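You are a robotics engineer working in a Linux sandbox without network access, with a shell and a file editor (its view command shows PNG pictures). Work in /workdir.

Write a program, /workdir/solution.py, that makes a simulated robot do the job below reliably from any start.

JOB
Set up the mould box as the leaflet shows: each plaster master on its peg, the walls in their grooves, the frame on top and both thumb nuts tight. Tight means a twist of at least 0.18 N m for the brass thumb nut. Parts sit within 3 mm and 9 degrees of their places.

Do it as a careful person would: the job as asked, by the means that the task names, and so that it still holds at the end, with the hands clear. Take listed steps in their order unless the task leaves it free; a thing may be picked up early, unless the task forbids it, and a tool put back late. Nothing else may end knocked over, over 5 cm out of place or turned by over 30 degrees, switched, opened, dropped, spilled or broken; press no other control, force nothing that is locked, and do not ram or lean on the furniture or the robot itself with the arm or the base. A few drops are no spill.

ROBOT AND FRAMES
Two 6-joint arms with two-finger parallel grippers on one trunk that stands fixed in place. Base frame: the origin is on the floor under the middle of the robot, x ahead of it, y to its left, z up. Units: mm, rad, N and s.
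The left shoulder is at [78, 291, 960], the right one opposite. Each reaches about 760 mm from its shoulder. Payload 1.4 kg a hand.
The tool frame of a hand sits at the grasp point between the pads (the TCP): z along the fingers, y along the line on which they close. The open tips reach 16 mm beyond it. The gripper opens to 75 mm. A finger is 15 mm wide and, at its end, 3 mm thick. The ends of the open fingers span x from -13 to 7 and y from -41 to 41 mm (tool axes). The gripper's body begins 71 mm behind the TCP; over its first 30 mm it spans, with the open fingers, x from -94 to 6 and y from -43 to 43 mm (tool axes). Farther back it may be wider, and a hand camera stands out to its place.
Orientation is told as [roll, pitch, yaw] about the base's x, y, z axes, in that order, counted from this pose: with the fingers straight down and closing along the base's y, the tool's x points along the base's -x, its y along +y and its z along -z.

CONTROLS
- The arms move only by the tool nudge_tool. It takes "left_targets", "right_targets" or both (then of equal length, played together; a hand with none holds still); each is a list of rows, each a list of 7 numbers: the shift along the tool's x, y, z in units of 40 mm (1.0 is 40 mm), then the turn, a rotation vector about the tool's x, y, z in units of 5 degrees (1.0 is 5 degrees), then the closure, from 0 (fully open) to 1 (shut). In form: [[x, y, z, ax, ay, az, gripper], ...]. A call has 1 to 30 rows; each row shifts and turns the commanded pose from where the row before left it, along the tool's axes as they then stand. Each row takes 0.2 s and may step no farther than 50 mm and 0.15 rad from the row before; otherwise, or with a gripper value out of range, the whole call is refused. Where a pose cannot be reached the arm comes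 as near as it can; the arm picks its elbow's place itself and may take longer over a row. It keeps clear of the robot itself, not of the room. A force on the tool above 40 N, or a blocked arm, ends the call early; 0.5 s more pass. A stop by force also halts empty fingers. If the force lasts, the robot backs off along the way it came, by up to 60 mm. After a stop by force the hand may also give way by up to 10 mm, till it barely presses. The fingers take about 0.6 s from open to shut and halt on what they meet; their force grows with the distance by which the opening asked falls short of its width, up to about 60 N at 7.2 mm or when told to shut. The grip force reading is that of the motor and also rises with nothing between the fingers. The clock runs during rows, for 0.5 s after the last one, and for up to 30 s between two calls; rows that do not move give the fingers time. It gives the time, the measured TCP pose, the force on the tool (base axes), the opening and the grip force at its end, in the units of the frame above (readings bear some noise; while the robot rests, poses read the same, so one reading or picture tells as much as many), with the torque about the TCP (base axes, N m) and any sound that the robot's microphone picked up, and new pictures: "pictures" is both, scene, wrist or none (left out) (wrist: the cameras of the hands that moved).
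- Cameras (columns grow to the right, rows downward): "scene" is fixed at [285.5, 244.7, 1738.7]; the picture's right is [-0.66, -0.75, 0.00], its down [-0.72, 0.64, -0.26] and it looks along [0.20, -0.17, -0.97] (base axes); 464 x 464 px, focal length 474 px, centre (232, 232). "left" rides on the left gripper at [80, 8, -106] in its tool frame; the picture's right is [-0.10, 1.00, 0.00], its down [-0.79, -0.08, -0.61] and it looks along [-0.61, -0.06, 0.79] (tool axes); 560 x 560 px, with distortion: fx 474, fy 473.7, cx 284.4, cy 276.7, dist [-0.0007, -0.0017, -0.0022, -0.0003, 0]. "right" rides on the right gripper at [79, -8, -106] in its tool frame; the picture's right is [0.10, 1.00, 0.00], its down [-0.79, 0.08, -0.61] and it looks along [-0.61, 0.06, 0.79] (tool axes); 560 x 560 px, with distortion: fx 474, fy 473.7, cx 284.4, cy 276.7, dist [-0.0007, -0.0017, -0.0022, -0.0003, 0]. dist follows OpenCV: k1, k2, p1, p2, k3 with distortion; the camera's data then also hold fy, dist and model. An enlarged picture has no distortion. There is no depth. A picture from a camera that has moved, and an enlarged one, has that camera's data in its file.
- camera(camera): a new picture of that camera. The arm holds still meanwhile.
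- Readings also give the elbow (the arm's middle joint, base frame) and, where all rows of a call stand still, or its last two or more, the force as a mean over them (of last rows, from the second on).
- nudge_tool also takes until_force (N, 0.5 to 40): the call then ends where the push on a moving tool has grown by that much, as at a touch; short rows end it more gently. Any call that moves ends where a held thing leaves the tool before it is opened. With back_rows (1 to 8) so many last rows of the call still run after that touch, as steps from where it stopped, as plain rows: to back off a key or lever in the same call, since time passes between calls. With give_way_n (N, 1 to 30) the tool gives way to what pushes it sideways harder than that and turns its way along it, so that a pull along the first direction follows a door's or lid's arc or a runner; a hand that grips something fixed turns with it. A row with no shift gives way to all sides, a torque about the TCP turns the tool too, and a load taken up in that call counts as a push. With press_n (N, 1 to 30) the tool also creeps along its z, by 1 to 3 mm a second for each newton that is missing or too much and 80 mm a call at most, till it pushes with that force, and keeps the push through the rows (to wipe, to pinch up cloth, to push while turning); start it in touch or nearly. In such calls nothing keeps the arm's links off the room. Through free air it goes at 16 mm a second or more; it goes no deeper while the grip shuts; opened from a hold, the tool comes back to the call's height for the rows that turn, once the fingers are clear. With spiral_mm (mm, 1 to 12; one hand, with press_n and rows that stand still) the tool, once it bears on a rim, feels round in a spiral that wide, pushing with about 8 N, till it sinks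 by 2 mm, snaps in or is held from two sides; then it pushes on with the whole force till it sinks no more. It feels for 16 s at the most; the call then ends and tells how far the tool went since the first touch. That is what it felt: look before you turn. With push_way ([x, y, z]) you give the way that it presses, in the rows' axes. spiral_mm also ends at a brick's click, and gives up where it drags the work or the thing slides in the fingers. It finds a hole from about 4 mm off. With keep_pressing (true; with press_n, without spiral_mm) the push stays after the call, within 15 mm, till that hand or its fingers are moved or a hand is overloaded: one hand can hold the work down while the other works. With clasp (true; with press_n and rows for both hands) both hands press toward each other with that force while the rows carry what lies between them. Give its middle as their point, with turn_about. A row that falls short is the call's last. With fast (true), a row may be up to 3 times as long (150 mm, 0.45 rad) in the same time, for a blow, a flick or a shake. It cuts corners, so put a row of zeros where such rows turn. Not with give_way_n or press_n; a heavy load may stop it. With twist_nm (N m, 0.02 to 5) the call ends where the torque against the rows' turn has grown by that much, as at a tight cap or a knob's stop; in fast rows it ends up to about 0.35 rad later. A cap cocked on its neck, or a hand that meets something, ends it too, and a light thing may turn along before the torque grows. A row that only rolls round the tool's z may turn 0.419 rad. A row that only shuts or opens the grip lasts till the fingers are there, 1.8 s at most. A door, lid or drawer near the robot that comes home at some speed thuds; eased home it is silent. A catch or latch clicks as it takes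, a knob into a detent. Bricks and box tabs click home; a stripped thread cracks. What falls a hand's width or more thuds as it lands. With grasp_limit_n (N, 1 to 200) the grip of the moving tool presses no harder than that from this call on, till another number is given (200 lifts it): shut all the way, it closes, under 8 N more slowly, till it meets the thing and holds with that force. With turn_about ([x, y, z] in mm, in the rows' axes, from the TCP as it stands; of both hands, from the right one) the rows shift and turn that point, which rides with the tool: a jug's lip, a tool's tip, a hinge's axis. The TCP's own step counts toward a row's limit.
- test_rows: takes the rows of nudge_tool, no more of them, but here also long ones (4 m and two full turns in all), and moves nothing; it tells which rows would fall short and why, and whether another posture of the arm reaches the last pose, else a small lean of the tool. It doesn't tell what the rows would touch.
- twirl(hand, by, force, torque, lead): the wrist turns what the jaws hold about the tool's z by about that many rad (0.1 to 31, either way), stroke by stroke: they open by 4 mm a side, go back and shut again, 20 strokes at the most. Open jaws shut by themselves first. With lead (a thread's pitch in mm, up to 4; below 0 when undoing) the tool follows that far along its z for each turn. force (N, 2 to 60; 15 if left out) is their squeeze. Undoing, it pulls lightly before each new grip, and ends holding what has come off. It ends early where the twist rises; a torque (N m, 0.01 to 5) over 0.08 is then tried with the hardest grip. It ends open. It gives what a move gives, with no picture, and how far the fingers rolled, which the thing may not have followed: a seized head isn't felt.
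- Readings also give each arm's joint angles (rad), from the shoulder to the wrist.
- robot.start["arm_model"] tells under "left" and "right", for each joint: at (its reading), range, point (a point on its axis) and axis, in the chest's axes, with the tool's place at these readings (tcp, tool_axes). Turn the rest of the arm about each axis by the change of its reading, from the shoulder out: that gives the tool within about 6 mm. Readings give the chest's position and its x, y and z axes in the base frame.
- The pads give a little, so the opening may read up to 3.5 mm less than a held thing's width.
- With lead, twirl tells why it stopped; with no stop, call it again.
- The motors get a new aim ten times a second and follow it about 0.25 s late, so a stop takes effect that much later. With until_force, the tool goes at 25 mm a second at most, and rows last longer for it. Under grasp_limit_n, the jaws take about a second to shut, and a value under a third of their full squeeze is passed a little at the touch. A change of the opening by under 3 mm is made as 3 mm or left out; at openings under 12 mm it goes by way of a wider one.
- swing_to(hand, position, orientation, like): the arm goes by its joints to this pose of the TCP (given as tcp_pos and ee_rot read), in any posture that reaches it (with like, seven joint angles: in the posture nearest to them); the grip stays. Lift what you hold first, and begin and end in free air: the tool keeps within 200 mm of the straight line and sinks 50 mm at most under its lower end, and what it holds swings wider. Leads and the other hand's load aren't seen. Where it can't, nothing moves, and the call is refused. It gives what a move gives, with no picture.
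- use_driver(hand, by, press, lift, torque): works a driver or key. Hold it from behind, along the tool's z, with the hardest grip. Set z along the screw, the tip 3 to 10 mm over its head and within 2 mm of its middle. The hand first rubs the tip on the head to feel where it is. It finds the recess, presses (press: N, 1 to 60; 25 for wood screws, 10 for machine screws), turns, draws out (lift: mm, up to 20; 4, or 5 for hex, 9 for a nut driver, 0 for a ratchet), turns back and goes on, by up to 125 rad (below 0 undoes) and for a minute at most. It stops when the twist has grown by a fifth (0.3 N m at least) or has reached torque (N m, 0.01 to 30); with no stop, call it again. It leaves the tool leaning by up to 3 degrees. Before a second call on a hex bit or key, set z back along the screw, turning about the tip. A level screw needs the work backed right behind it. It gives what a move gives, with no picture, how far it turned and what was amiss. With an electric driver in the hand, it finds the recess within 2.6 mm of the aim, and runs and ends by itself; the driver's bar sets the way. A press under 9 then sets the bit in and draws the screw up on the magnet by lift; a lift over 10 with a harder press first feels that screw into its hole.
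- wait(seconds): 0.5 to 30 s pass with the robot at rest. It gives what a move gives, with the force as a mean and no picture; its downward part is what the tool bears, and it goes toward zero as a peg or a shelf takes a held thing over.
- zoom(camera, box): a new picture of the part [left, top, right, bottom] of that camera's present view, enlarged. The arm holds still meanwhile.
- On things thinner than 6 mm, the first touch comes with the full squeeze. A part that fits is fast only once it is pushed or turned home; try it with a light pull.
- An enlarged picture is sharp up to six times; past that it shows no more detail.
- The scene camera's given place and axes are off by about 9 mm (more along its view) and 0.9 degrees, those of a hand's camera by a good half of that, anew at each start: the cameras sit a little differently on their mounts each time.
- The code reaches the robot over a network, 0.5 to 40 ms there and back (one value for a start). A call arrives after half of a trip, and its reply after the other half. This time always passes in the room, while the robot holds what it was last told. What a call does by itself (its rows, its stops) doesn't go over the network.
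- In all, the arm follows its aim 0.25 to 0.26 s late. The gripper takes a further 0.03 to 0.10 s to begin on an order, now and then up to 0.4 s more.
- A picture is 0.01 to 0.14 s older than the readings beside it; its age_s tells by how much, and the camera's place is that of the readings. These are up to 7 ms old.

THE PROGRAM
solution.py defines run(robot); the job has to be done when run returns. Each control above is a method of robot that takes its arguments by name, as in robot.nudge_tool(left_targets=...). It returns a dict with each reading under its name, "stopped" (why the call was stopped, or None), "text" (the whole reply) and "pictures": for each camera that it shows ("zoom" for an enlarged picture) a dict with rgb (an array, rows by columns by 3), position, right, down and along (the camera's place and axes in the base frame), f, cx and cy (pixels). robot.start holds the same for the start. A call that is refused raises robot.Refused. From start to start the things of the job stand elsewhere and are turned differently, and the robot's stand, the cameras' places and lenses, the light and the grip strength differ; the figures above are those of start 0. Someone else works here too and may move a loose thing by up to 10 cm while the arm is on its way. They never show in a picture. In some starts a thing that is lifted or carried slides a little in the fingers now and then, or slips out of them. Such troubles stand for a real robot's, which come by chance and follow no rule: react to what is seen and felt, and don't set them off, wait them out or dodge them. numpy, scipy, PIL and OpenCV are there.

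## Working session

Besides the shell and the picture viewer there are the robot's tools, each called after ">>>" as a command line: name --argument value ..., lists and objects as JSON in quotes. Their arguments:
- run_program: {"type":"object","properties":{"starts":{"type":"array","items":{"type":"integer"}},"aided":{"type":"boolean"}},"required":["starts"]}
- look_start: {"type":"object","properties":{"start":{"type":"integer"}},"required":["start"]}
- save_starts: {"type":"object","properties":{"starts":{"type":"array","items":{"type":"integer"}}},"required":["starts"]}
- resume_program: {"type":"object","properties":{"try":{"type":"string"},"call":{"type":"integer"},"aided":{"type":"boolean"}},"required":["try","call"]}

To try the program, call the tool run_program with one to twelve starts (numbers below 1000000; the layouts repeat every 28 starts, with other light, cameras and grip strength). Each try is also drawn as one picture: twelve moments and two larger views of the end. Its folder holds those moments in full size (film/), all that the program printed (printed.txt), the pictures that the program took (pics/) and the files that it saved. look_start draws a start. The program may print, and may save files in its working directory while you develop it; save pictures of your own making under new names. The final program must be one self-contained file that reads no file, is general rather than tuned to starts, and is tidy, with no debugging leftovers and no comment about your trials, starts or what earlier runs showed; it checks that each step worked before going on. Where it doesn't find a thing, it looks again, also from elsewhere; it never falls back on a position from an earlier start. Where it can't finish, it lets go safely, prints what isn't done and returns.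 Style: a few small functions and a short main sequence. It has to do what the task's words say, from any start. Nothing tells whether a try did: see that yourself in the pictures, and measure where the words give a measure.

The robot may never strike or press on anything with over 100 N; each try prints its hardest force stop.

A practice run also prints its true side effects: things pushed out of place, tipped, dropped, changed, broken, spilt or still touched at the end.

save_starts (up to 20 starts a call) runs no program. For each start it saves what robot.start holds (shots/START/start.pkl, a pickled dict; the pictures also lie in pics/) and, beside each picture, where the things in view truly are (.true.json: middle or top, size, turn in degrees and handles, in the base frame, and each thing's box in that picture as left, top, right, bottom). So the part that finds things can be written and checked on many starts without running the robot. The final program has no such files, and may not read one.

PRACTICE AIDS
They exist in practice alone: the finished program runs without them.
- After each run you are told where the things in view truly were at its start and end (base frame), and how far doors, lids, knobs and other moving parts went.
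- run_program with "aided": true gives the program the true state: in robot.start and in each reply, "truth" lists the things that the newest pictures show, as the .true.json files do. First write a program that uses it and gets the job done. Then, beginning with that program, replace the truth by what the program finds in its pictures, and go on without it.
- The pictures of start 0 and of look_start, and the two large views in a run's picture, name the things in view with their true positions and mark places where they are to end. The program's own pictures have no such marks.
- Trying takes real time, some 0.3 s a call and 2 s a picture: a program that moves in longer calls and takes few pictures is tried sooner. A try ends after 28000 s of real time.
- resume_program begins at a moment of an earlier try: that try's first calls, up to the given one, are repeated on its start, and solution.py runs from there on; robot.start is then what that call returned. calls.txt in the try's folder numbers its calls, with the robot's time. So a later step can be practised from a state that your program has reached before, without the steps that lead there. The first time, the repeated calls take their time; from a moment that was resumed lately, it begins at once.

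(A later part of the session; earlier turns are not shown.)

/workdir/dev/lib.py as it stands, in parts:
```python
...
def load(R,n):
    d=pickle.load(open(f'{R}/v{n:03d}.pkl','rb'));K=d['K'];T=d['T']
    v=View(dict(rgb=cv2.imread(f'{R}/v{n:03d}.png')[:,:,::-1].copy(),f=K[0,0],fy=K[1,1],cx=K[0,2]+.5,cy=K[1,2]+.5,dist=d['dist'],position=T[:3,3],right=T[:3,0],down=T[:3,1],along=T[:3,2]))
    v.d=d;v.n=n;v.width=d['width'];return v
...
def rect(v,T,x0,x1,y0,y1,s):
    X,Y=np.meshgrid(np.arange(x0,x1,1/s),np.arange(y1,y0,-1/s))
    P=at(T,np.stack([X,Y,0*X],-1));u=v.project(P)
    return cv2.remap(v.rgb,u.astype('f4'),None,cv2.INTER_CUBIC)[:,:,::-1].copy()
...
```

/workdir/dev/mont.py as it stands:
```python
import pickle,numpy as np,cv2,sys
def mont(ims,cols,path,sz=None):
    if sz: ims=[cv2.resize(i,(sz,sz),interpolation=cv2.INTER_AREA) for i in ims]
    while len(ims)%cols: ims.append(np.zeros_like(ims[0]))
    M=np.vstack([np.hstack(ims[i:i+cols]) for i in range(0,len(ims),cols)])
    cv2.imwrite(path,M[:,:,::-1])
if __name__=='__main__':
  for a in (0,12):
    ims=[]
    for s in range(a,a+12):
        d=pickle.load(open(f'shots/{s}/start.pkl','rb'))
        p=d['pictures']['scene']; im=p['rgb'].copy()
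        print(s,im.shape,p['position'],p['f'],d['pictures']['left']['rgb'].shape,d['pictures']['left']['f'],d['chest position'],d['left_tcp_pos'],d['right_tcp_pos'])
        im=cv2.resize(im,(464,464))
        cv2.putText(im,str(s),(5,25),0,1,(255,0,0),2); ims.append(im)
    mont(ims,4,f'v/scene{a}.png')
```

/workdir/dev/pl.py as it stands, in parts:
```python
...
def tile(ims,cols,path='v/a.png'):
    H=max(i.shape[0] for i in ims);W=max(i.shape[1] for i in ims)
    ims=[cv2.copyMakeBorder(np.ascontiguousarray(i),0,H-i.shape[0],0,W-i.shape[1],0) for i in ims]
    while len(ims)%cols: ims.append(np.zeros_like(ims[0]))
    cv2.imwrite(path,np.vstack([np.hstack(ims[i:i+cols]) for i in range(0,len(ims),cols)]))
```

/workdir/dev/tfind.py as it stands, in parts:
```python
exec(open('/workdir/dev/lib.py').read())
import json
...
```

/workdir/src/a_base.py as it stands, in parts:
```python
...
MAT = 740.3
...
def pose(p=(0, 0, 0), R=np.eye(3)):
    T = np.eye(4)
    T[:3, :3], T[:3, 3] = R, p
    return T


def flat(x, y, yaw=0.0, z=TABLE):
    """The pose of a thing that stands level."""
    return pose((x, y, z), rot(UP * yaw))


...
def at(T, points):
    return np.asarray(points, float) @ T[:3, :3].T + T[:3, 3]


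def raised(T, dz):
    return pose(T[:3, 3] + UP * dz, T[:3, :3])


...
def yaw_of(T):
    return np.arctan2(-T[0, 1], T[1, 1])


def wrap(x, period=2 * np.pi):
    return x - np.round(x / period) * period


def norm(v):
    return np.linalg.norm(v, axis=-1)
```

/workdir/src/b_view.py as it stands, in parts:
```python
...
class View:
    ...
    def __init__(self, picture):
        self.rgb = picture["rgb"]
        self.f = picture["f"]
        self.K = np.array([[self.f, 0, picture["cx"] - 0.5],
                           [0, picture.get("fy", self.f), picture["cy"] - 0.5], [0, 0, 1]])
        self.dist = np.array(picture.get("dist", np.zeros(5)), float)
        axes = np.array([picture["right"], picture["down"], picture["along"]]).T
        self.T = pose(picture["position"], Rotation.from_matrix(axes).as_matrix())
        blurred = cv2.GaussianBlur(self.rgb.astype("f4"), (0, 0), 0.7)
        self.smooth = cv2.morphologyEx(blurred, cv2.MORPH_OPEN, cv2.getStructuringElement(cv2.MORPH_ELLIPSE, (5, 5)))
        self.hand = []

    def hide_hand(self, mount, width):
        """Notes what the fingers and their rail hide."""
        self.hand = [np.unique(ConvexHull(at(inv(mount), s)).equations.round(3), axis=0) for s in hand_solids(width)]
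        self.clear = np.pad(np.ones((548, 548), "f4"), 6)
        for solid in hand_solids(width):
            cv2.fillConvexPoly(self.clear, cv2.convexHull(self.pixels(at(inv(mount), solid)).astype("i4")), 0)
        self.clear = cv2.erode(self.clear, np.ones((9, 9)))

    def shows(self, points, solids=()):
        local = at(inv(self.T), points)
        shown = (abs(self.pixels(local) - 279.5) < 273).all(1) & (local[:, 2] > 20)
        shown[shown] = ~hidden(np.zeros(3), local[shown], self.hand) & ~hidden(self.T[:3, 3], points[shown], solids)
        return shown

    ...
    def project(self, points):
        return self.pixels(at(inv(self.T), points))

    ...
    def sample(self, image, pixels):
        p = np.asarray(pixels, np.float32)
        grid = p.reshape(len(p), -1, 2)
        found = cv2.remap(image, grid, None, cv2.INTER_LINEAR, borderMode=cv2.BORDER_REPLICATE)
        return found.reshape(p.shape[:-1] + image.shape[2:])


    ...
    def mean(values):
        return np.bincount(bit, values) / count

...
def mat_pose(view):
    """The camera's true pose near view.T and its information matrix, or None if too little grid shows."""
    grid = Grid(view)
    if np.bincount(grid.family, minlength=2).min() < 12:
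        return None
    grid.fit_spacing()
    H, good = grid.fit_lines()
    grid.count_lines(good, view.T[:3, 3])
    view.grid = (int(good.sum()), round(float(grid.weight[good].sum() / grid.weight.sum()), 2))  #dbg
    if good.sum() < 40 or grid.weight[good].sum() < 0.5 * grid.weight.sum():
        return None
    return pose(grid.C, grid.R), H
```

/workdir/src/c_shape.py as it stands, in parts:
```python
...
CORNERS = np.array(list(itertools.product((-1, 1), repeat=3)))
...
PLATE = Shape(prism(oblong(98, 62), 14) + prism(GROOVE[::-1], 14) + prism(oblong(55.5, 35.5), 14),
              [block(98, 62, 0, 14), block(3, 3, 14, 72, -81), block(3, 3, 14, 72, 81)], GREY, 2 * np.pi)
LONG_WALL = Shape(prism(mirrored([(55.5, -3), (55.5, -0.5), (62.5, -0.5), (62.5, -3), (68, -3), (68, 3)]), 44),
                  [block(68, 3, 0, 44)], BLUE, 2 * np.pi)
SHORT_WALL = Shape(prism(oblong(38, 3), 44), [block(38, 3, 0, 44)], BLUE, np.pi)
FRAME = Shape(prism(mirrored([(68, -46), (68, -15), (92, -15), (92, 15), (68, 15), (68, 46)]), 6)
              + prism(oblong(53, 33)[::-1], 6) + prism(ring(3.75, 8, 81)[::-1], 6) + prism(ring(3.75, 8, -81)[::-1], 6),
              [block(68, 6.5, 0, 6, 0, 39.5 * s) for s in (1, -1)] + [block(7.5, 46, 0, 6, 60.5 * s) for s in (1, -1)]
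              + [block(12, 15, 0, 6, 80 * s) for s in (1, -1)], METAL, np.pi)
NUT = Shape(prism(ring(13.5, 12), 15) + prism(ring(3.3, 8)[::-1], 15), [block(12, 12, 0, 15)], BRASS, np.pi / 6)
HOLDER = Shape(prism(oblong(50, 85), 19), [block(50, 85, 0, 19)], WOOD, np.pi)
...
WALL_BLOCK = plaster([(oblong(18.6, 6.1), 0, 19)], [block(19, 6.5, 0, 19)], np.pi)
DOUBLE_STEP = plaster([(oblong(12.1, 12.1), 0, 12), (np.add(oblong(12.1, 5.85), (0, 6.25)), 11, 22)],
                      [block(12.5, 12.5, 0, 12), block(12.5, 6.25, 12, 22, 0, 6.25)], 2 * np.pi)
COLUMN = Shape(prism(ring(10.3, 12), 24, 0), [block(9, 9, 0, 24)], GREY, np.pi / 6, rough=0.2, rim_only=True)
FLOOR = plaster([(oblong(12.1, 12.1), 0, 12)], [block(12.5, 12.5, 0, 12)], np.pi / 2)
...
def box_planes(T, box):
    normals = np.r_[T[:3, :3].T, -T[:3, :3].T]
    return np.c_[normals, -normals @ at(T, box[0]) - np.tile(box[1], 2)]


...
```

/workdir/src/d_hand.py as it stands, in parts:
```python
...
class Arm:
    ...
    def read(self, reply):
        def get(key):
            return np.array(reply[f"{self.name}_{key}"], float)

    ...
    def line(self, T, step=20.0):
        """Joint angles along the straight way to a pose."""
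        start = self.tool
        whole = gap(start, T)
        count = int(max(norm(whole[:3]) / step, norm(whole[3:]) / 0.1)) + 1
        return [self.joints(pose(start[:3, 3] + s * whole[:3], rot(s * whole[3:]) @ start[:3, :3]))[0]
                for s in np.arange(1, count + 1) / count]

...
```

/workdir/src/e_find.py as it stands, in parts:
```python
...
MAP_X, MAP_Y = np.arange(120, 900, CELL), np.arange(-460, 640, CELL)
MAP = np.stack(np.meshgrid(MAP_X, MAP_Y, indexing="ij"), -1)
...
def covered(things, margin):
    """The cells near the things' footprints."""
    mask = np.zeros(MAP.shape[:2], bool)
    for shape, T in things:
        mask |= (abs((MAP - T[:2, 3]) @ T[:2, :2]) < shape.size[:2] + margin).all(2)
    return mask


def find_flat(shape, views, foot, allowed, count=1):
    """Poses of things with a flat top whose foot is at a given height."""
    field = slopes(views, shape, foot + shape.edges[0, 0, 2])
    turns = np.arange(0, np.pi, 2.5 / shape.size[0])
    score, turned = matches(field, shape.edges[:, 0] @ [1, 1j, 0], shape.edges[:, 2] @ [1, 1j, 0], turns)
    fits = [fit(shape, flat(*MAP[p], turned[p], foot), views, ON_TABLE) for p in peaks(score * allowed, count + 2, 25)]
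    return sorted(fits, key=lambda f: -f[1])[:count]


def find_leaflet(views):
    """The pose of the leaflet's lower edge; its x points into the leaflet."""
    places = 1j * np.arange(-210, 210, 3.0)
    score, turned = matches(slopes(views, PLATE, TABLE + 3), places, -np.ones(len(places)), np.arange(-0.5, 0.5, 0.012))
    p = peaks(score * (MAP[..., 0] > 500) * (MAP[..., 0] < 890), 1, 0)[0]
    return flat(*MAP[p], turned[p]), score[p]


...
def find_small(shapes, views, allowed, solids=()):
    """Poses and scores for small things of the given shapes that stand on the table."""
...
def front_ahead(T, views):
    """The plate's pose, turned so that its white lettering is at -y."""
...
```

View /workdir/v/a.png

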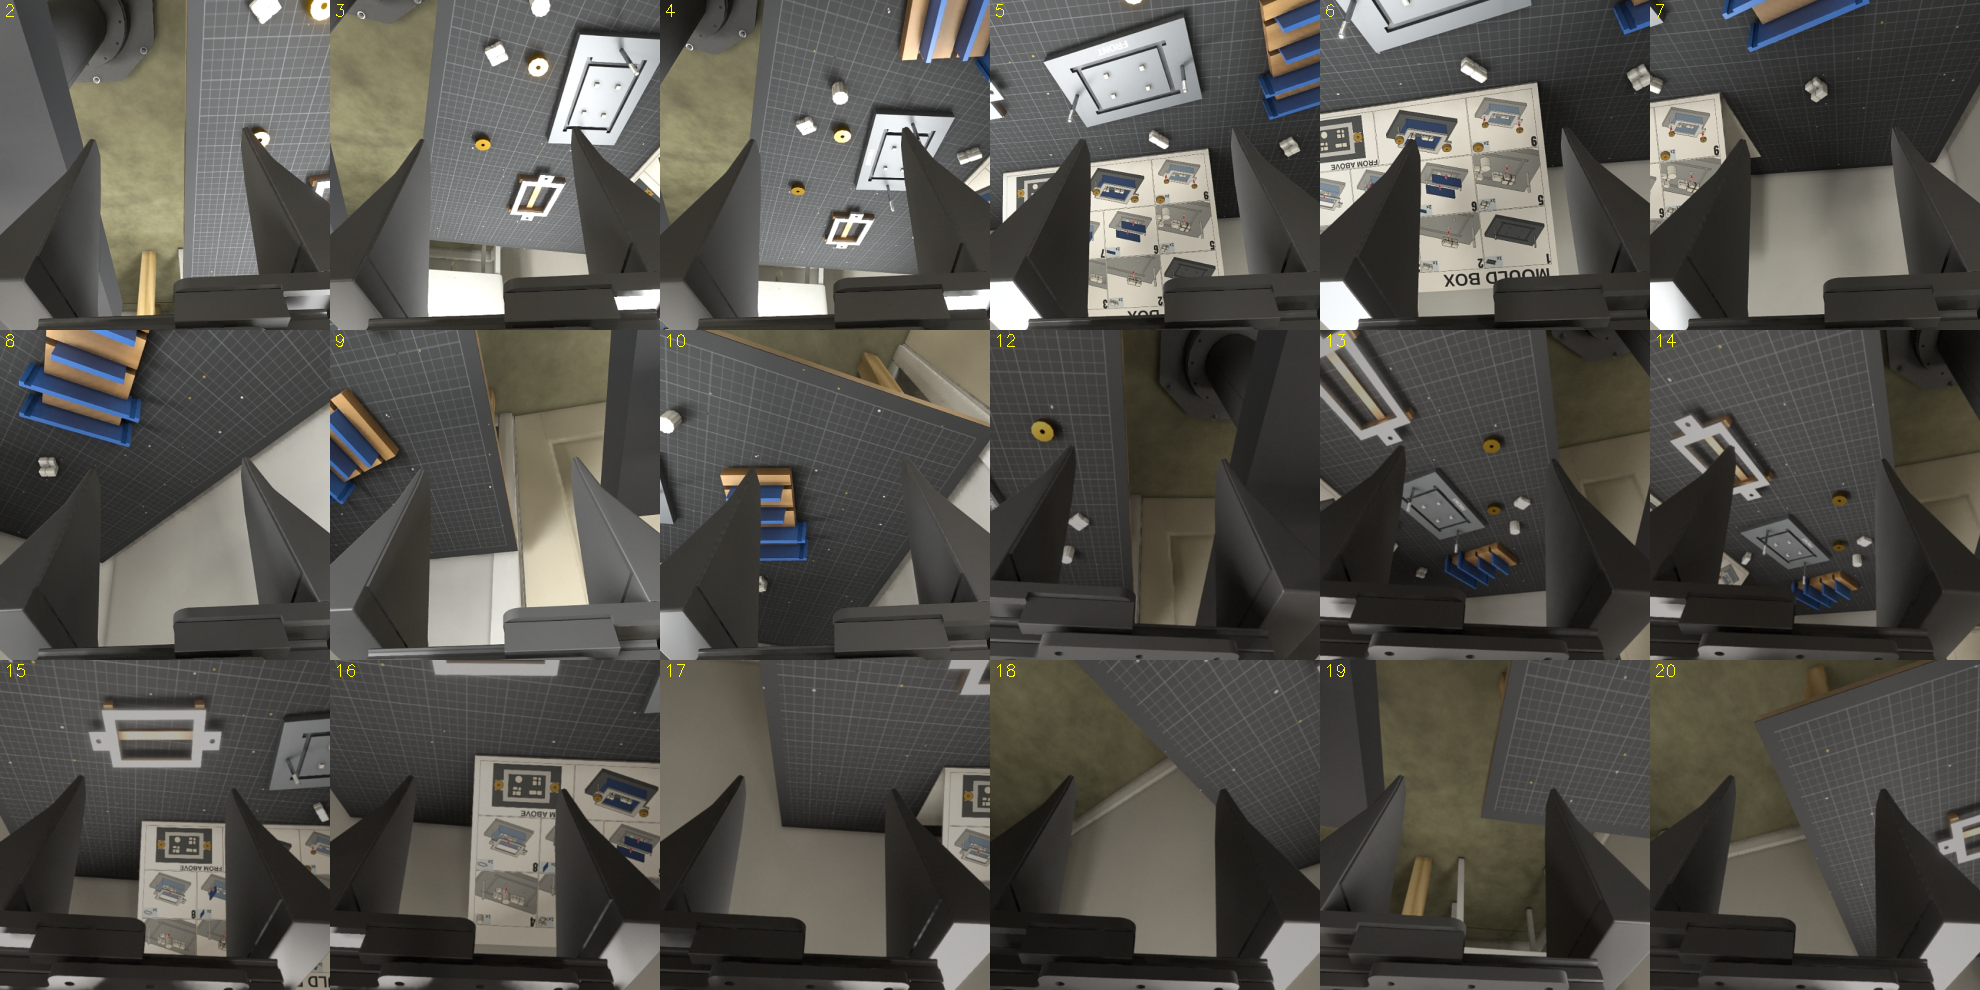

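View /workdir/start0/pics/000_scene.png

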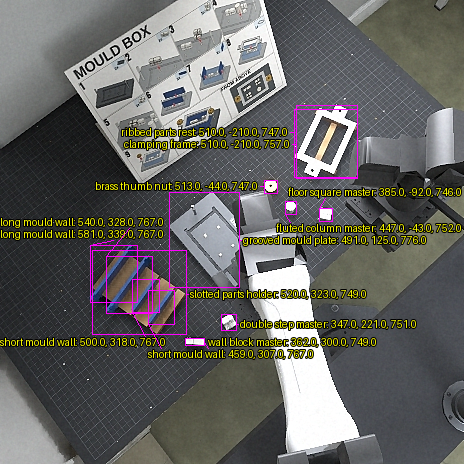

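```bash
cd /workdir; cat > dev/t7.py <<'EOF'
exec(open('/workdir/dev/lib.py').read())
ims=[];ims2=[]
for s in (2,4,6,13,14,15,16,17,18,19,20,22):
    R=f'runs/012_start{s}'
    M={'left':load(R,11).d['mount'],'right':load(R,21).d['mount']}
    V=[load(R,n) for n in [*range(2,11),*range(12,21)]]
    for v in V: v.hide_hand(M[v.d['name']],75)
    L,ls=find_leaflet(V);ok=(MAP-L[:2,3])@L[:2,0]<-5
    (T,sc),=find_flat(PLATE,V,740,ok)
    T,b=front_ahead(T,V)
    P=at(T,CORNERS*[35,25,0]+[0,0,20])
    v=min([v for v in V if v.shows(P).all()],key=lambda v:norm(v.T[:3,3]-T[:3,3]))
    im=rect(v,raised(T,20),-70,70,-60,50,2.3)
    for x,y in ((-28,-16),(24,-19),(-26,17),(28,15)): cv2.circle(im,(int((x+70)*2.3),int((50-y)*2.3)),2,(0,0,255),-1)
    cv2.putText(im,str(s),(4,16),0,.55,(0,0,255),1);ims.append(im)
    LT=L@pose(R=np.array([[0,-1,0],[np.cos(.87),0,np.sin(.87)],[-np.sin(.87),0,np.cos(.87)]]).T)
    LT=L@pose(R=np.array([[0,-1,0],[np.cos(.87),0,np.sin(.87)],np.cross([0,-1,0],[np.cos(.87),0,np.sin(.87)])]).T)
    P=at(LT,[[100,10,0],[200,10,0],[100,100,0],[200,100,0]])
    c=sorted(V,key=lambda v:(-v.shows(P).sum(),norm(v.T[:3,3]-P[0])))[0]
    ims2.append(rect(c,LT,80,230,-5,100,2.15))
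tile(ims+ims2,6)
EOF
OMP_NUM_THREADS=1 python3 dev/t7.py
```

```text
(no output)
```

View /workdir/v/a.png

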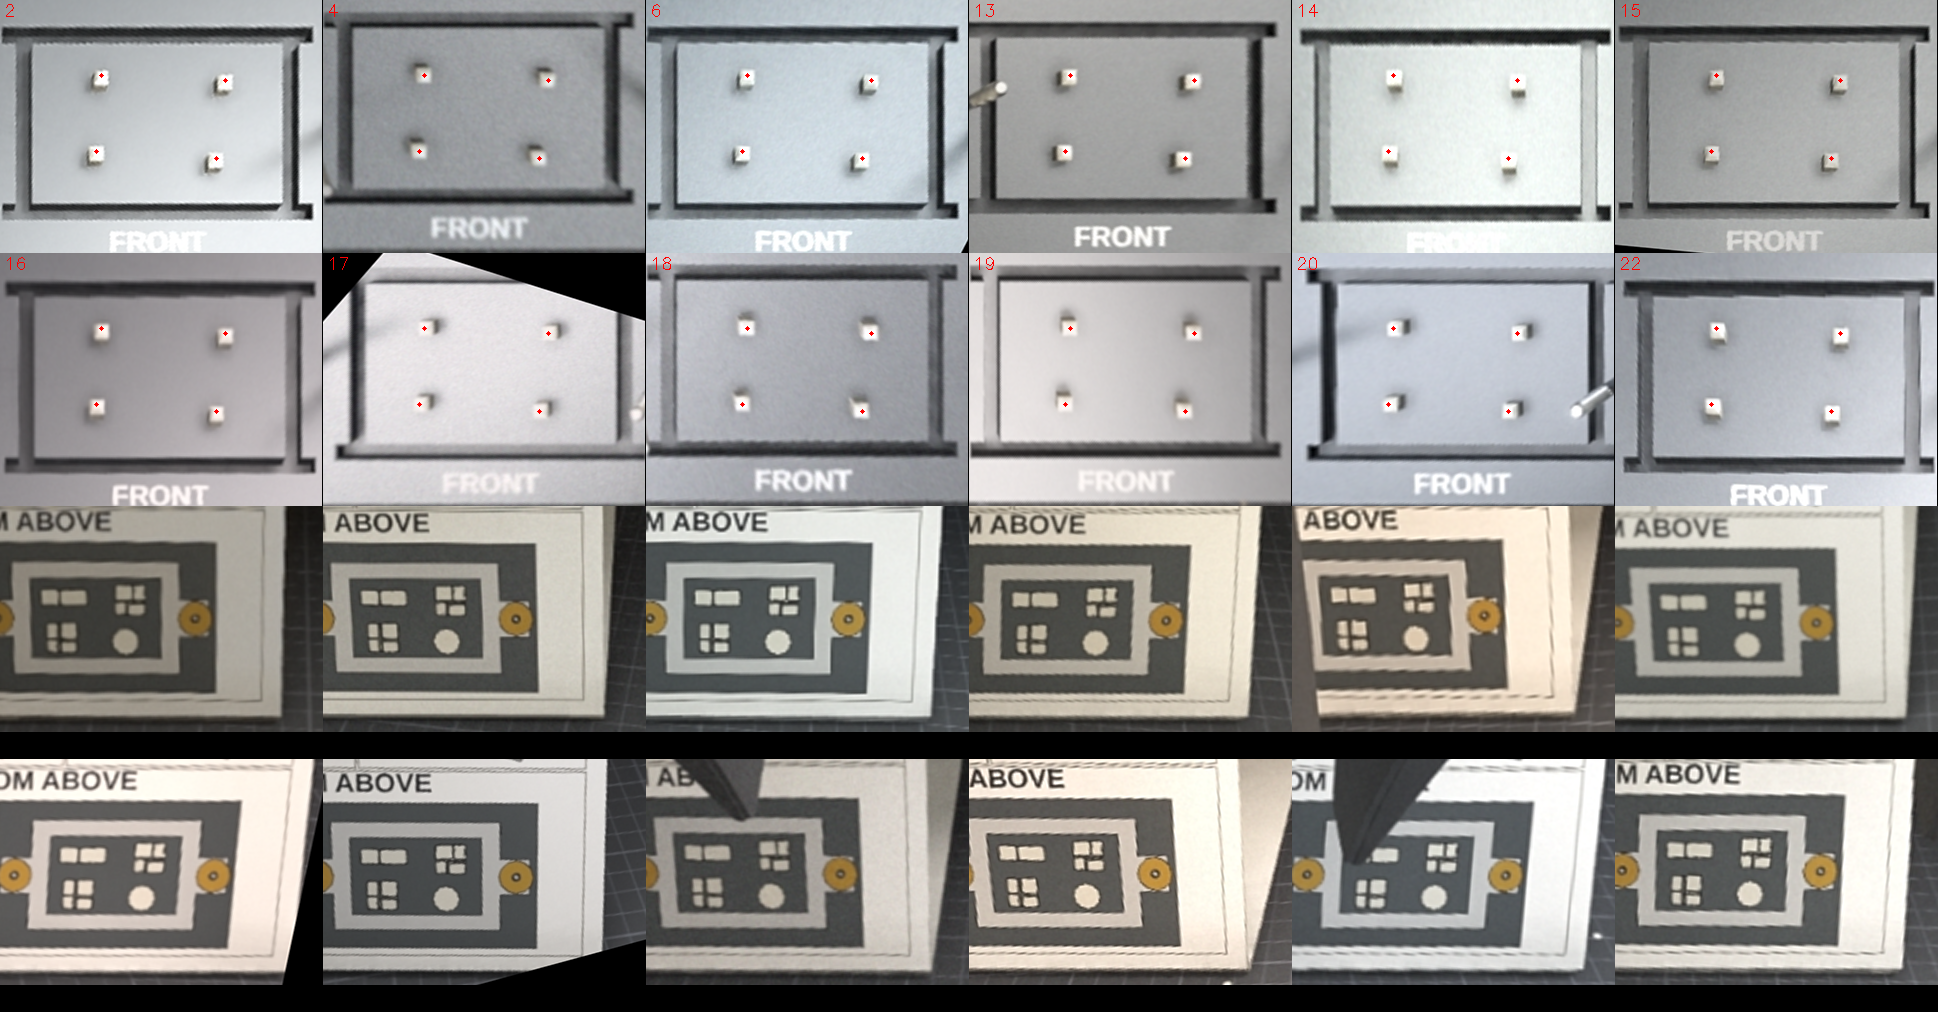

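```bash
cd /workdir; cat dev/lay.py | head -40; cat > dev/truth.py <<'EOF'
import json,glob
def truth(s):
    out={}
    for f in sorted(glob.glob(f'/workdir/shots/{s}/pics/*.true.json')):
        for t in json.load(open(f))['things']:
            if 'size' in t: out[(t['name'],tuple(t.get('centre',[0])))]=t
    return list(out.values())
EOF
python3 - <<'EOF'
exec(open('/workdir/dev/truth.py').read())
import collections
for s in range(28):
    T=truth(s);c=collections.Counter(t['name'] for t in T)
    print(s,len(T),[k for k in ('wall block master','double step master','fluted column master','floor square master','slotted parts holder','ribbed parts rest') if k not in c],c['brass thumb nut'],c['long mould wall'],c['short mould wall'])
print(set(t['name'] for s in range(28) for t in truth(s)))
EOF
```

```text
import json,glob,numpy as np
import cv2
ims=[]
for s in range(30):
    th={}
    for c in ('scene','left','right'):
        for t in json.load(open(f'shots/{s}/pics/000_{c}.true.json'))['things']:
            if 'size' in t: th[(t['name'],tuple(t['centre']))]=t
    im=np.full((260,440,3),255,np.uint8)
    P=lambda x,y:(int(220-y*0.36),int(255-x*0.36))
    o=[]
    for (n,c),t in sorted(th.items()):
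        a=np.radians(t.get('yaw',0));R=np.array([[np.cos(a),-np.sin(a)],[np.sin(a),np.cos(a)]])
        pts=[P(*(np.array(c[:2])+R@(np.array(q)*t['size'][:2]/2))) for q in ((1,1),(1,-1),(-1,-1),(-1,1))]
        col=(0,0,255) if 'wall' in n and 'mould' in n else (200,150,0) if 'nut' in n else (255,0,0) if 'master' in n else (0,160,0) if 'plate' in n else (0,0,0)
        cv2.polylines(im,[np.array(pts)],True,col,1)
        if 'plate' in n:
            cv2.line(im,P(*c[:2]),P(*(np.array(c[:2])+R@[0,-62])),col)
        if 'plate' in n or 'holder' in n or 'frame' in n: o.append(f"{n.split()[-1]} {c[0]:.0f},{c[1]:.0f} y{t.get('yaw')} z{t['foot_top_z'][0]}")
    print(s,len(th),' | '.join(o))
    for y in (300,-300): cv2.circle(im,P(60,y),3,(0,0,0),-1)
    cv2.putText(im,str(s),(5,25),0,1,(255,0,0),2);cv2.rectangle(im,(0,0),(439,259),(0,0,0))
    ims.append(im)
from mont import mont
mont(ims[:28],4,'v/lay.png')
0 14 [] 2 2 2
1 14 [] 2 2 2
2 14 [] 2 2 2
3 14 [] 2 2 2
4 15 [] 2 2 2
5 14 [] 2 2 2
6 14 [] 2 2 2
7 13 ['slotted parts holder'] 2 2 2
8 14 [] 2 2 2
9 14 [] 2 2 2
10 15 [] 2 2 2
11 14 [] 2 2 2
12 13 ['ribbed parts rest'] 2 2 2
13 14 [] 2 2 2
14 14 [] 2 2 2
15 14 [] 2 2 2
16 14 [] 2 2 2
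17 14 [] 2 2 2
18 14 [] 2 2 2
19 14 [] 2 2 2
20 14 [] 2 2 2
21 14 [] 2 2 2
22 14 [] 2 2 2
23 14 [] 2 2 2
24 15 [] 2 2 2
25 14 [] 2 2 2
26 14 [] 2 2 2
27 14 [] 2 2 2
{'clamping frame', 'fluted column master', 'wall block master', 'short mould wall', 'grooved mould plate', 'brass thumb nut', 'ribbed parts rest', 'slotted parts holder', 'double step master', 'leaflet', 'floor square master', 'long mould wall'}
```

```bash
cd /workdir; cat > dev/lay2.py <<'EOF'
exec(open('/workdir/dev/lib.py').read());exec(open('/workdir/dev/truth.py').read())
ims=[];k=0.42
for s in range(28):
    im=np.full((275,400,3),255,np.uint8)
    P=lambda x,y:(int(240-y*k),int(345-x*k))
    for y in (300,-300):
        for r in (490,550): cv2.circle(im,P(60,y),int(r*k),(215,215,215),1)
    for t in truth(s):
        n,c=t['name'],t['centre']
        a=np.radians(t.get('yaw',0));R=np.array([[np.cos(a),-np.sin(a)],[np.sin(a),np.cos(a)]])
        pts=[P(*(np.array(c[:2])+R@(np.array(q)*t['size'][:2]/2))) for q in ((1,1),(1,-1),(-1,-1),(-1,1))]
        col=(0,0,255) if 'wall' in n and 'mould' in n else (0,170,220) if 'nut' in n else (255,0,0) if 'master' in n else (0,160,0) if 'plate' in n else (0,0,0)
        cv2.polylines(im,[np.array(pts)],True,col,1,cv2.LINE_AA)
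        if 'plate' in n or 'step' in n: cv2.line(im,P(*c[:2]),P(*(np.array(c[:2])+R@[0,-62 if 'plate' in n else -30])),col)
        if 'master' in n: cv2.putText(im,{'wa':'B','do':'S','fl':'C' if 'col' in n else 'F'}[n[:2]],tuple(np.add(P(*c[:2]),(7,4)).tolist()),0,.4,(255,0,0))
    cv2.putText(im,str(s),(5,25),0,.8,(255,0,0),2);cv2.rectangle(im,(0,0),(399,274),(0,0,0))
    ims.append(im)
tile(ims,5)
EOF
python3 dev/lay2.py; python3 - <<'EOF'
exec(open('/workdir/dev/truth.py').read())
print([t for s in range(28) for t in truth(s) if t['name']=='leaflet'])
EOF
```

```text
[{'name': 'leaflet', 'centre': [755.0, 86.0, 873.0], 'size': [420.0, 193.0, 265.0], 'yaw': -83.0, 'tilt': 0, 'foot_top_z': [740.0, 1005.0], 'box': [0, 28, 208, 248]}, {'name': 'leaflet', 'centre': [721.0, 73.0, 873.0], 'size': [420.0, 193.0, 265.0], 'yaw': -91.0, 'tilt': 0, 'foot_top_z': [740.0, 1005.0], 'box': [280, 16, 464, 296]}, {'name': 'leaflet', 'centre': [673.0, 164.0, 873.0], 'size': [420.0, 193.0, 265.0], 'yaw': -89.0, 'tilt': 0, 'foot_top_z': [740.0, 1005.0], 'box': [185, 0, 450, 252]}]
```

View /workdir/v/a.png

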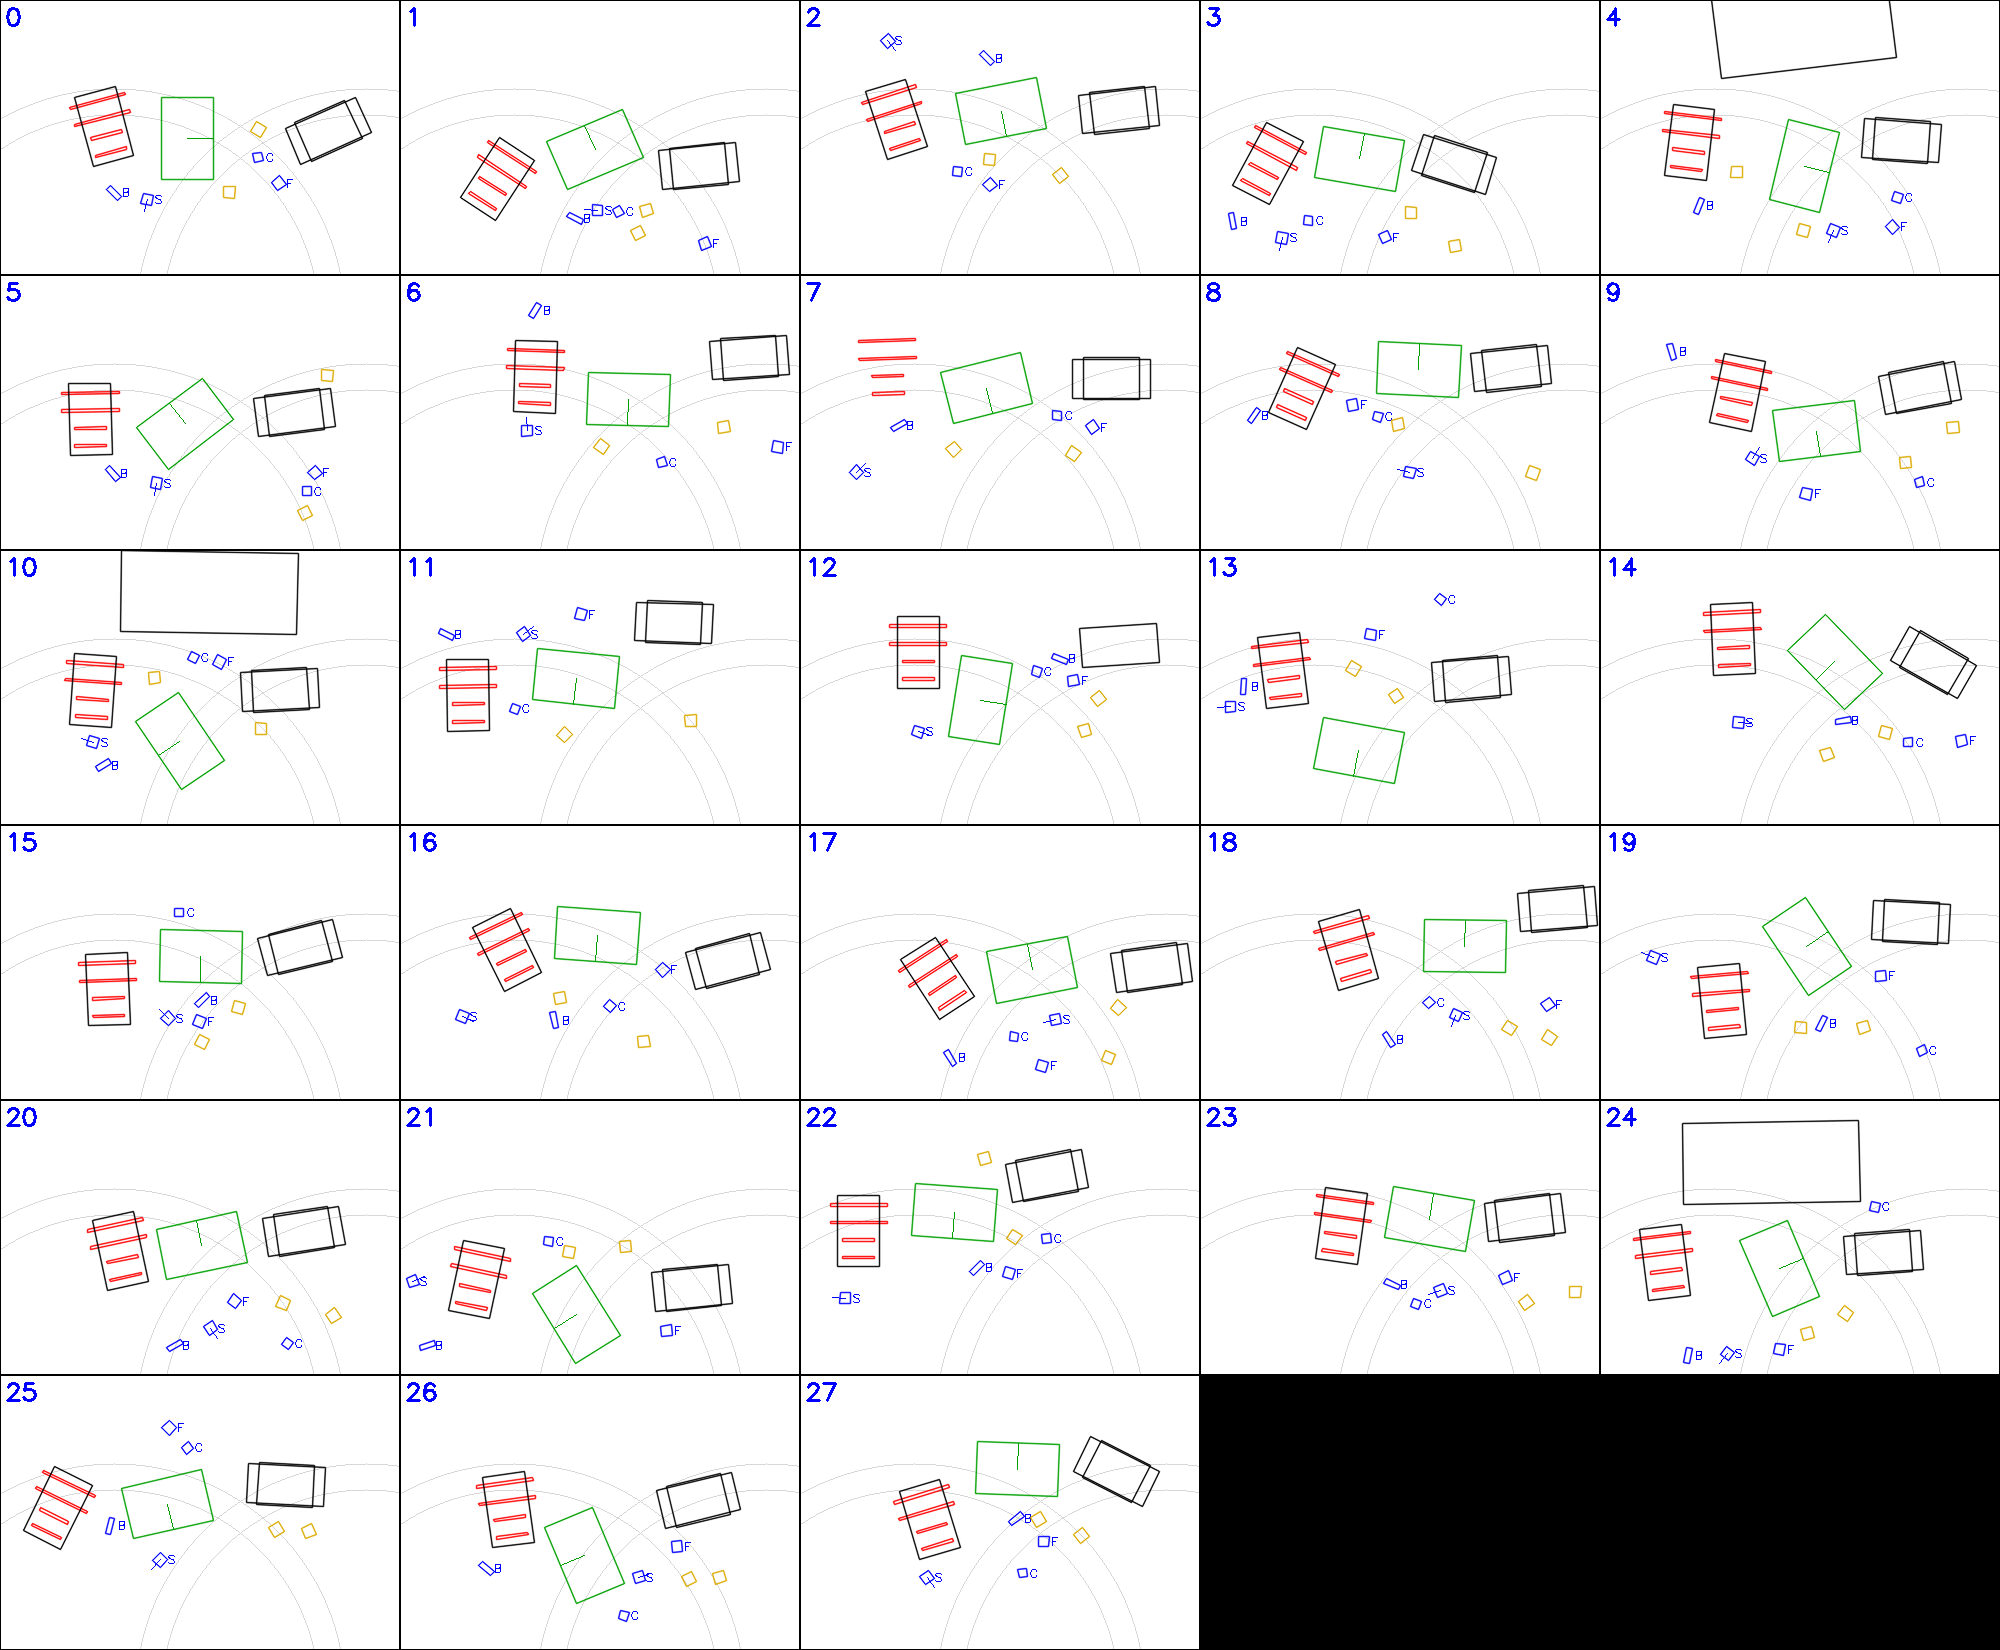

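```bash
cd /workdir; cat > dev/tfind.py <<'EOF'
exec(open('/workdir/dev/lib.py').read());exec(open('/workdir/dev/truth.py').read())
def cmp(TR,name,T,sc,per):
    c=[t for t in TR if name in t['name']]
    if not c: return f'{name}: ? {sc:.2f}'
    t=min(c,key=lambda t:norm(T[:2,3]-t['centre'][:2]));d=T[:2,3]-t['centre'][:2]-[-12,15]
    a=np.degrees(wrap(yaw_of(T)-np.radians(t['yaw']),per))
    return f"{name}{'!!' if norm(d)>5 or (abs(a)>10 and per>1) else ''} {d[0]:.0f},{d[1]:.0f},{a:.0f} s{sc:.2f}"
def views(s):
    R=f'runs/012_start{s}'
    M={'left':load(R,11).d['mount'],'right':load(R,21).d['mount']}
    V=[load(R,n) for n in [*range(2,11),*range(12,21)]]
    for v in V: v.hide_hand(M[v.d['name']],75)
    return V
if __name__=='__main__':
  for s in map(int,sys.argv[1:]):
    V=views(s);t0=time.time();TR=truth(s)
    L,ls=find_leaflet(V);ok=(MAP-L[:2,3])@L[:2,0]<-5;ok|=abs((MAP-L[:2,3])@L[:2,1])>260
    out=[f'leaflet {L[:2,3]} {np.degrees(yaw_of(L)):.0f} {ls:.2f}'];known=[]
    for nm,sh,foot,cnt in (('plate',PLATE,740,1),('frame',FRAME,754,1),('long',LONG_WALL,745,2),('short',SHORT_WALL,745,2)):
        al=ok&~covered([k for k in known if k[0] is LONG_WALL],8)
        for T,sc in find_flat(sh,V,foot,al,cnt):
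            if nm=='plate': T,b=front_ahead(T,V)
            known.append((sh,T));out.append(cmp(TR,nm,T,sc,np.pi if nm not in('plate','long') else 2*np.pi))
    t1=time.time()
    S=[WALL_BLOCK,DOUBLE_STEP,COLUMN,FLOOR,NUT,NUT]
    known.append((HOLDER,flat(*np.mean([k[1][:2,3] for k in known[2:]],0),yaw_of(known[2][1]))))
    sol=[box_planes(T,b) for sh,T in known for b in sh.boxes]
    for nm,sh,(T,sc) in zip(('block','step','column','floor','nut','nut'),S,find_small(S,V,ok&~covered(known,6),sol)): out.append(cmp(TR,nm,T,sc,sh.period))
    print(s,' | '.join(out),f'{t1-t0:.0f}s {time.time()-t1:.0f}s',flush=True)
EOF
export OMP_NUM_THREADS=1; python3 dev/tfind.py 2 4 6 13 14 15 > /tmp/a.txt & python3 dev/tfind.py 16 17 18 19 20 22 > /tmp/b.txt; wait; cat /tmp/a.txt /tmp/b.txt
```

```text
2 leaflet [726.  20.] 4 0.82 | plate 0,-0,0 s0.94 | frame 1,-0,0 s0.94 | long!! 1,-0,-180 s0.79 | long!! 1,-0,-180 s0.78 | short 0,-1,0 s0.96 | short -0,-0,0 s0.94 | block!! 37,235,5 s0.42 | step 1,0,-2 s0.84 | column -0,-0,2 s0.82 | floor 0,0,1 s0.80 | nut -1,-1,-8 s0.75 | nut -0,-0,9 s0.74 9s 5s
4 leaflet [646.  90.] 8 0.66 | plate -1,1,0 s0.93 | frame -1,1,-0 s0.95 | long!! -1,1,180 s0.74 | long!! -1,1,180 s0.68 | short -2,0,-0 s0.80 | short -1,1,-0 s0.78 | block -2,1,-0 s0.94 | step -1,1,1 s0.74 | column -1,1,11 s0.69 | floor -1,1,-1 s0.81 | nut -1,1,-15 s0.66 | nut -2,1,1 s0.53 7s 6s
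6 leaflet [716. -48.] 6 0.82 | plate 0,-1,-0 s0.95 | frame 0,-0,0 s0.94 | long!! 1,-1,-180 s0.66 | long!! 1,-0,-180 s0.62 | short 1,-1,0 s0.77 | short 1,-1,0 s0.72 | block 0,-1,1 s0.92 | step 0,-1,2 s0.81 | column 1,-1,6 s0.62 | floor 1,-1,-0 s0.85 | nut 0,-1,10 s0.62 | nut 0,-1,-10 s0.75 9s 6s
13 leaflet [662. 280.] 6 0.84 | plate -0,2,0 s0.94 | frame 0,2,0 s0.95 | long!! -0,2,-180 s0.62 | long!! -0,1,180 s0.57 | short -1,1,0 s0.85 | short -1,1,-0 s0.74 | block -0,1,1 s0.89 | step -0,2,0 s0.85 | column 0,1,-3 s0.85 | floor -1,2,0 s0.86 | nut -1,2,-1 s0.64 | nut 2,2,-2 s0.00 10s 8s
14 leaflet [720.  92.] -2 0.82 | plate 1,-1,0 s0.93 | frame 1,-1,0 s0.92 | long!! -0,-1,180 s0.74 | long!! 0,-1,180 s0.72 | short 0,-1,-0 s0.87 | short 0,-1,-0 s0.82 | block!! 283,281,-5 s1.00 | step 1,-1,1 s0.83 | column 0,-1,-12 s0.64 | floor!! 334,507,-10 s0.94 | nut -0,-0,13 s0.65 | nut -0,-1,-15 s0.73 9s 5s
15 leaflet [650.  48.] -5 0.83 | plate -1,0,0 s0.92 | frame -0,1,-0 s0.93 | long!! -0,1,-179 s0.77 | long!! -1,1,-179 s0.75 | short -0,0,1 s0.84 | short -0,0,1 s0.83 | block!! 4,-5,-0 s0.46 | step -1,2,3 s0.74 | column -0,0,8 s0.80 | floor -0,1,-0 s0.77 | nut -1,1,13 s0.77 | nut -1,1,-4 s0.67 8s 5s
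16 leaflet [646. 140.] 2 0.84 | plate -0,-0,-0 s0.93 | frame -1,-0,-0 s0.92 | long!! -0,-0,-180 s0.63 | long!! -0,0,-180 s0.59 | short -1,-0,0 s0.81 | short -0,-1,0 s0.77 | block!! -95,416,-13 s0.50 | step -0,0,0 s0.84 | column -1,-1,10 s0.66 | floor -1,-0,1 s0.86 | nut -0,1,-11 s0.77 | nut -1,-0,-11 s0.68 7s 5s
17 leaflet [628. -42.] -10 0.83 | plate -1,-1,0 s0.92 | frame -1,-1,0 s0.90 | long!! -1,-1,-180 s0.82 | long!! -1,-1,-180 s0.80 | short -2,-1,0 s0.85 | short -2,-1,0 s0.80 | block -1,-1,-0 s0.82 | step -1,-0,0 s0.79 | column -1,-2,-5 s0.67 | floor -1,-1,0 s0.82 | nut -2,-1,-11 s0.74 | nut -2,-1,13 s0.72 7s 4s
18 leaflet [684. 100.] 1 0.82 | plate -0,-2,-0 s0.93 | frame -0,-2,0 s0.93 | long!! -1,-2,-180 s0.69 | long!! -0,-2,-180 s0.69 | short 0,-1,0 s0.83 | short -0,-2,0 s0.80 | block!! -4,-4,-0 s0.52 | step -1,-1,0 s0.74 | column -1,-2,9 s0.68 | floor -0,-2,1 s0.90 | nut -1,-2,1 s0.73 | nut -2,-2,6 s0.64 9s 8s
19 leaflet [666. 128.] -3 0.84 | plate -0,-0,-0 s0.92 | frame -1,-0,0 s0.94 | long!! 0,-0,180 s0.69 | long!! -0,-0,180 s0.66 | short -1,-0,-0 s0.94 | short -1,-1,-0 s0.80 | block!! -87,576,24 s0.49 | step 0,0,-1 s0.85 | column -0,-0,14 s0.73 | floor -0,-0,-2 s0.81 | nut -1,-0,14 s0.72 | nut -0,1,10 s0.63 7s 6s
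20 leaflet [576. 158.] 0 0.85 | plate -2,-0,0 s0.91 | frame -1,-0,-0 s0.91 | long!! -2,-0,180 s0.80 | long!! -1,0,180 s0.78 | short -2,0,-0 s0.87 | short -1,-0,-0 s0.84 | block -1,-0,-1 s0.85 | step -1,0,-1 s0.77 | column -0,-1,6 s0.72 | floor -1,-0,-0 s0.81 | nut -1,-1,-5 s0.76 | nut -2,-0,-9 s0.64 10s 7s
22 leaflet [726. 256.] 1 0.81 | plate -0,2,1 s0.93 | frame 0,1,0 s0.91 | long!! 1,1,-180 s0.79 | long!! 1,1,-180 s0.77 | short 1,1,0 s0.91 | short 1,1,0 s0.88 | block!! 269,-203,-32 s0.54 | step 0,1,-1 s0.83 | column 0,2,-9 s0.64 | floor 0,2,-0 s0.79 | nut -0,2,14 s0.78 | nut -1,2,6 s0.65 9s 8s
```

```bash
cd /workdir; python3 - <<'EOF'
import re
p='src/b_view.py';s=open(p).read()
s=s.replace("""        return None
    return pose(grid.C, grid.R), H
""","""        return None
    d = grid.rays @ grid.R.T
    places = grid.C[:2] + d[:, :2] * (grid.C[2] - MAT) / -d[:, 2:]
    view.lines = np.c_[places, grid.family][good & (grid.weight > 0.15)]
    return pose(grid.C, grid.R), H
""")
s=s.replace("        self.hand = []\n","        self.hand, self.lines = [], np.zeros((0, 3))\n")
open(p,'w').write(s)
p='src/e_find.py';s=open(p).read()
s=s.replace("def find_flat(",'''def find_mat(views):
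    """The lowest and the highest x and y at which the mat's lines cross."""
    lines = np.concatenate([view.lines for view in views])
    cells = MAP[::3, ::3].reshape(-1, 2)
    crossed = np.min([cKDTree(lines[lines[:, 2] == k, :2]).query_ball_point(cells, 16, return_length=True)
                      for k in (0, 1)], axis=0)
    label = cv2.connectedComponents((crossed >= 3).reshape(MAP[::3, ::3].shape[:2]).astype("u1"))[1].ravel()
    mat = cells[label == np.bincount(label)[1:].argmax() + 1]
    return np.percentile(mat, [0.5, 99.5], axis=0)


def find_flat(''',1)
open(p,'w').write(s)
EOF
cat > dev/t8.py <<'EOF'
import sys;A=sys.argv[1:];sys.argv=sys.argv[:1];exec(open('/workdir/dev/tfind.py').read())
ims=[]
for s in map(int,A):
    V=views(s)
    for v in V: mat_pose(v)
    m=find_mat(V);print(s,m.ravel())
    P=np.dstack([MAP,np.full(MAP.shape[:2],740)]);tot=0;W=1e-3
    for v in V:
        px=v.project(P);w=v.sample(v.clear,px)*(400/norm(P-v.T[:3,3]))**8;tot=tot+v.sample(v.rgb,px)*w[...,None];W=W+w
    im=(tot/W[...,None]).astype('u1')[:,:,::-1].copy()
    cv2.rectangle(im,*[(int((y-MAP_Y[0])/2),int((x-MAP_X[0])/2)) for x,y in m],(0,0,255))
    im=im[::-1,::-1].copy();cv2.putText(im,str(s),(5,25),0,.8,(255,0,0),2);ims.append(im)
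pickle.dump(ims,open(f'/tmp/ims{A[0]}.pkl','wb'))
EOF
export OMP_NUM_THREADS=1; python3 dev/t8.py 2 4 6 13 14 15 & python3 dev/t8.py 16 17 18 19 20 22; wait; python3 -c "
exec(open('/workdir/dev/lib.py').read())
tile([cv2.resize(i,None,fx=.8,fy=.8,interpolation=cv2.INTER_AREA) for i in pickle.load(open('/tmp/ims2.pkl','rb'))+pickle.load(open('/tmp/ims16.pkl','rb'))],4)"
```

```text
2 [ 300.   -448.    786.63  602.  ]
4 [ 202.02 -400.    768.    620.  ]
6 [ 300. -460.  780.  554.]
13 [ 252. -352.  768.  632.]
14 [ 300.   -460.    785.64  554.  ]
15 [ 252. -400.  750.  626.]
16 [ 252. -448.  786.  602.]
17 [ 198.   -460.    789.96  554.  ]
18 [ 252. -460.  786.  506.]
19 [ 252.   -448.    792.    600.56]
20 [ 198. -442.  744.  602.]
22 [ 300. -352.  744.  632.]
```

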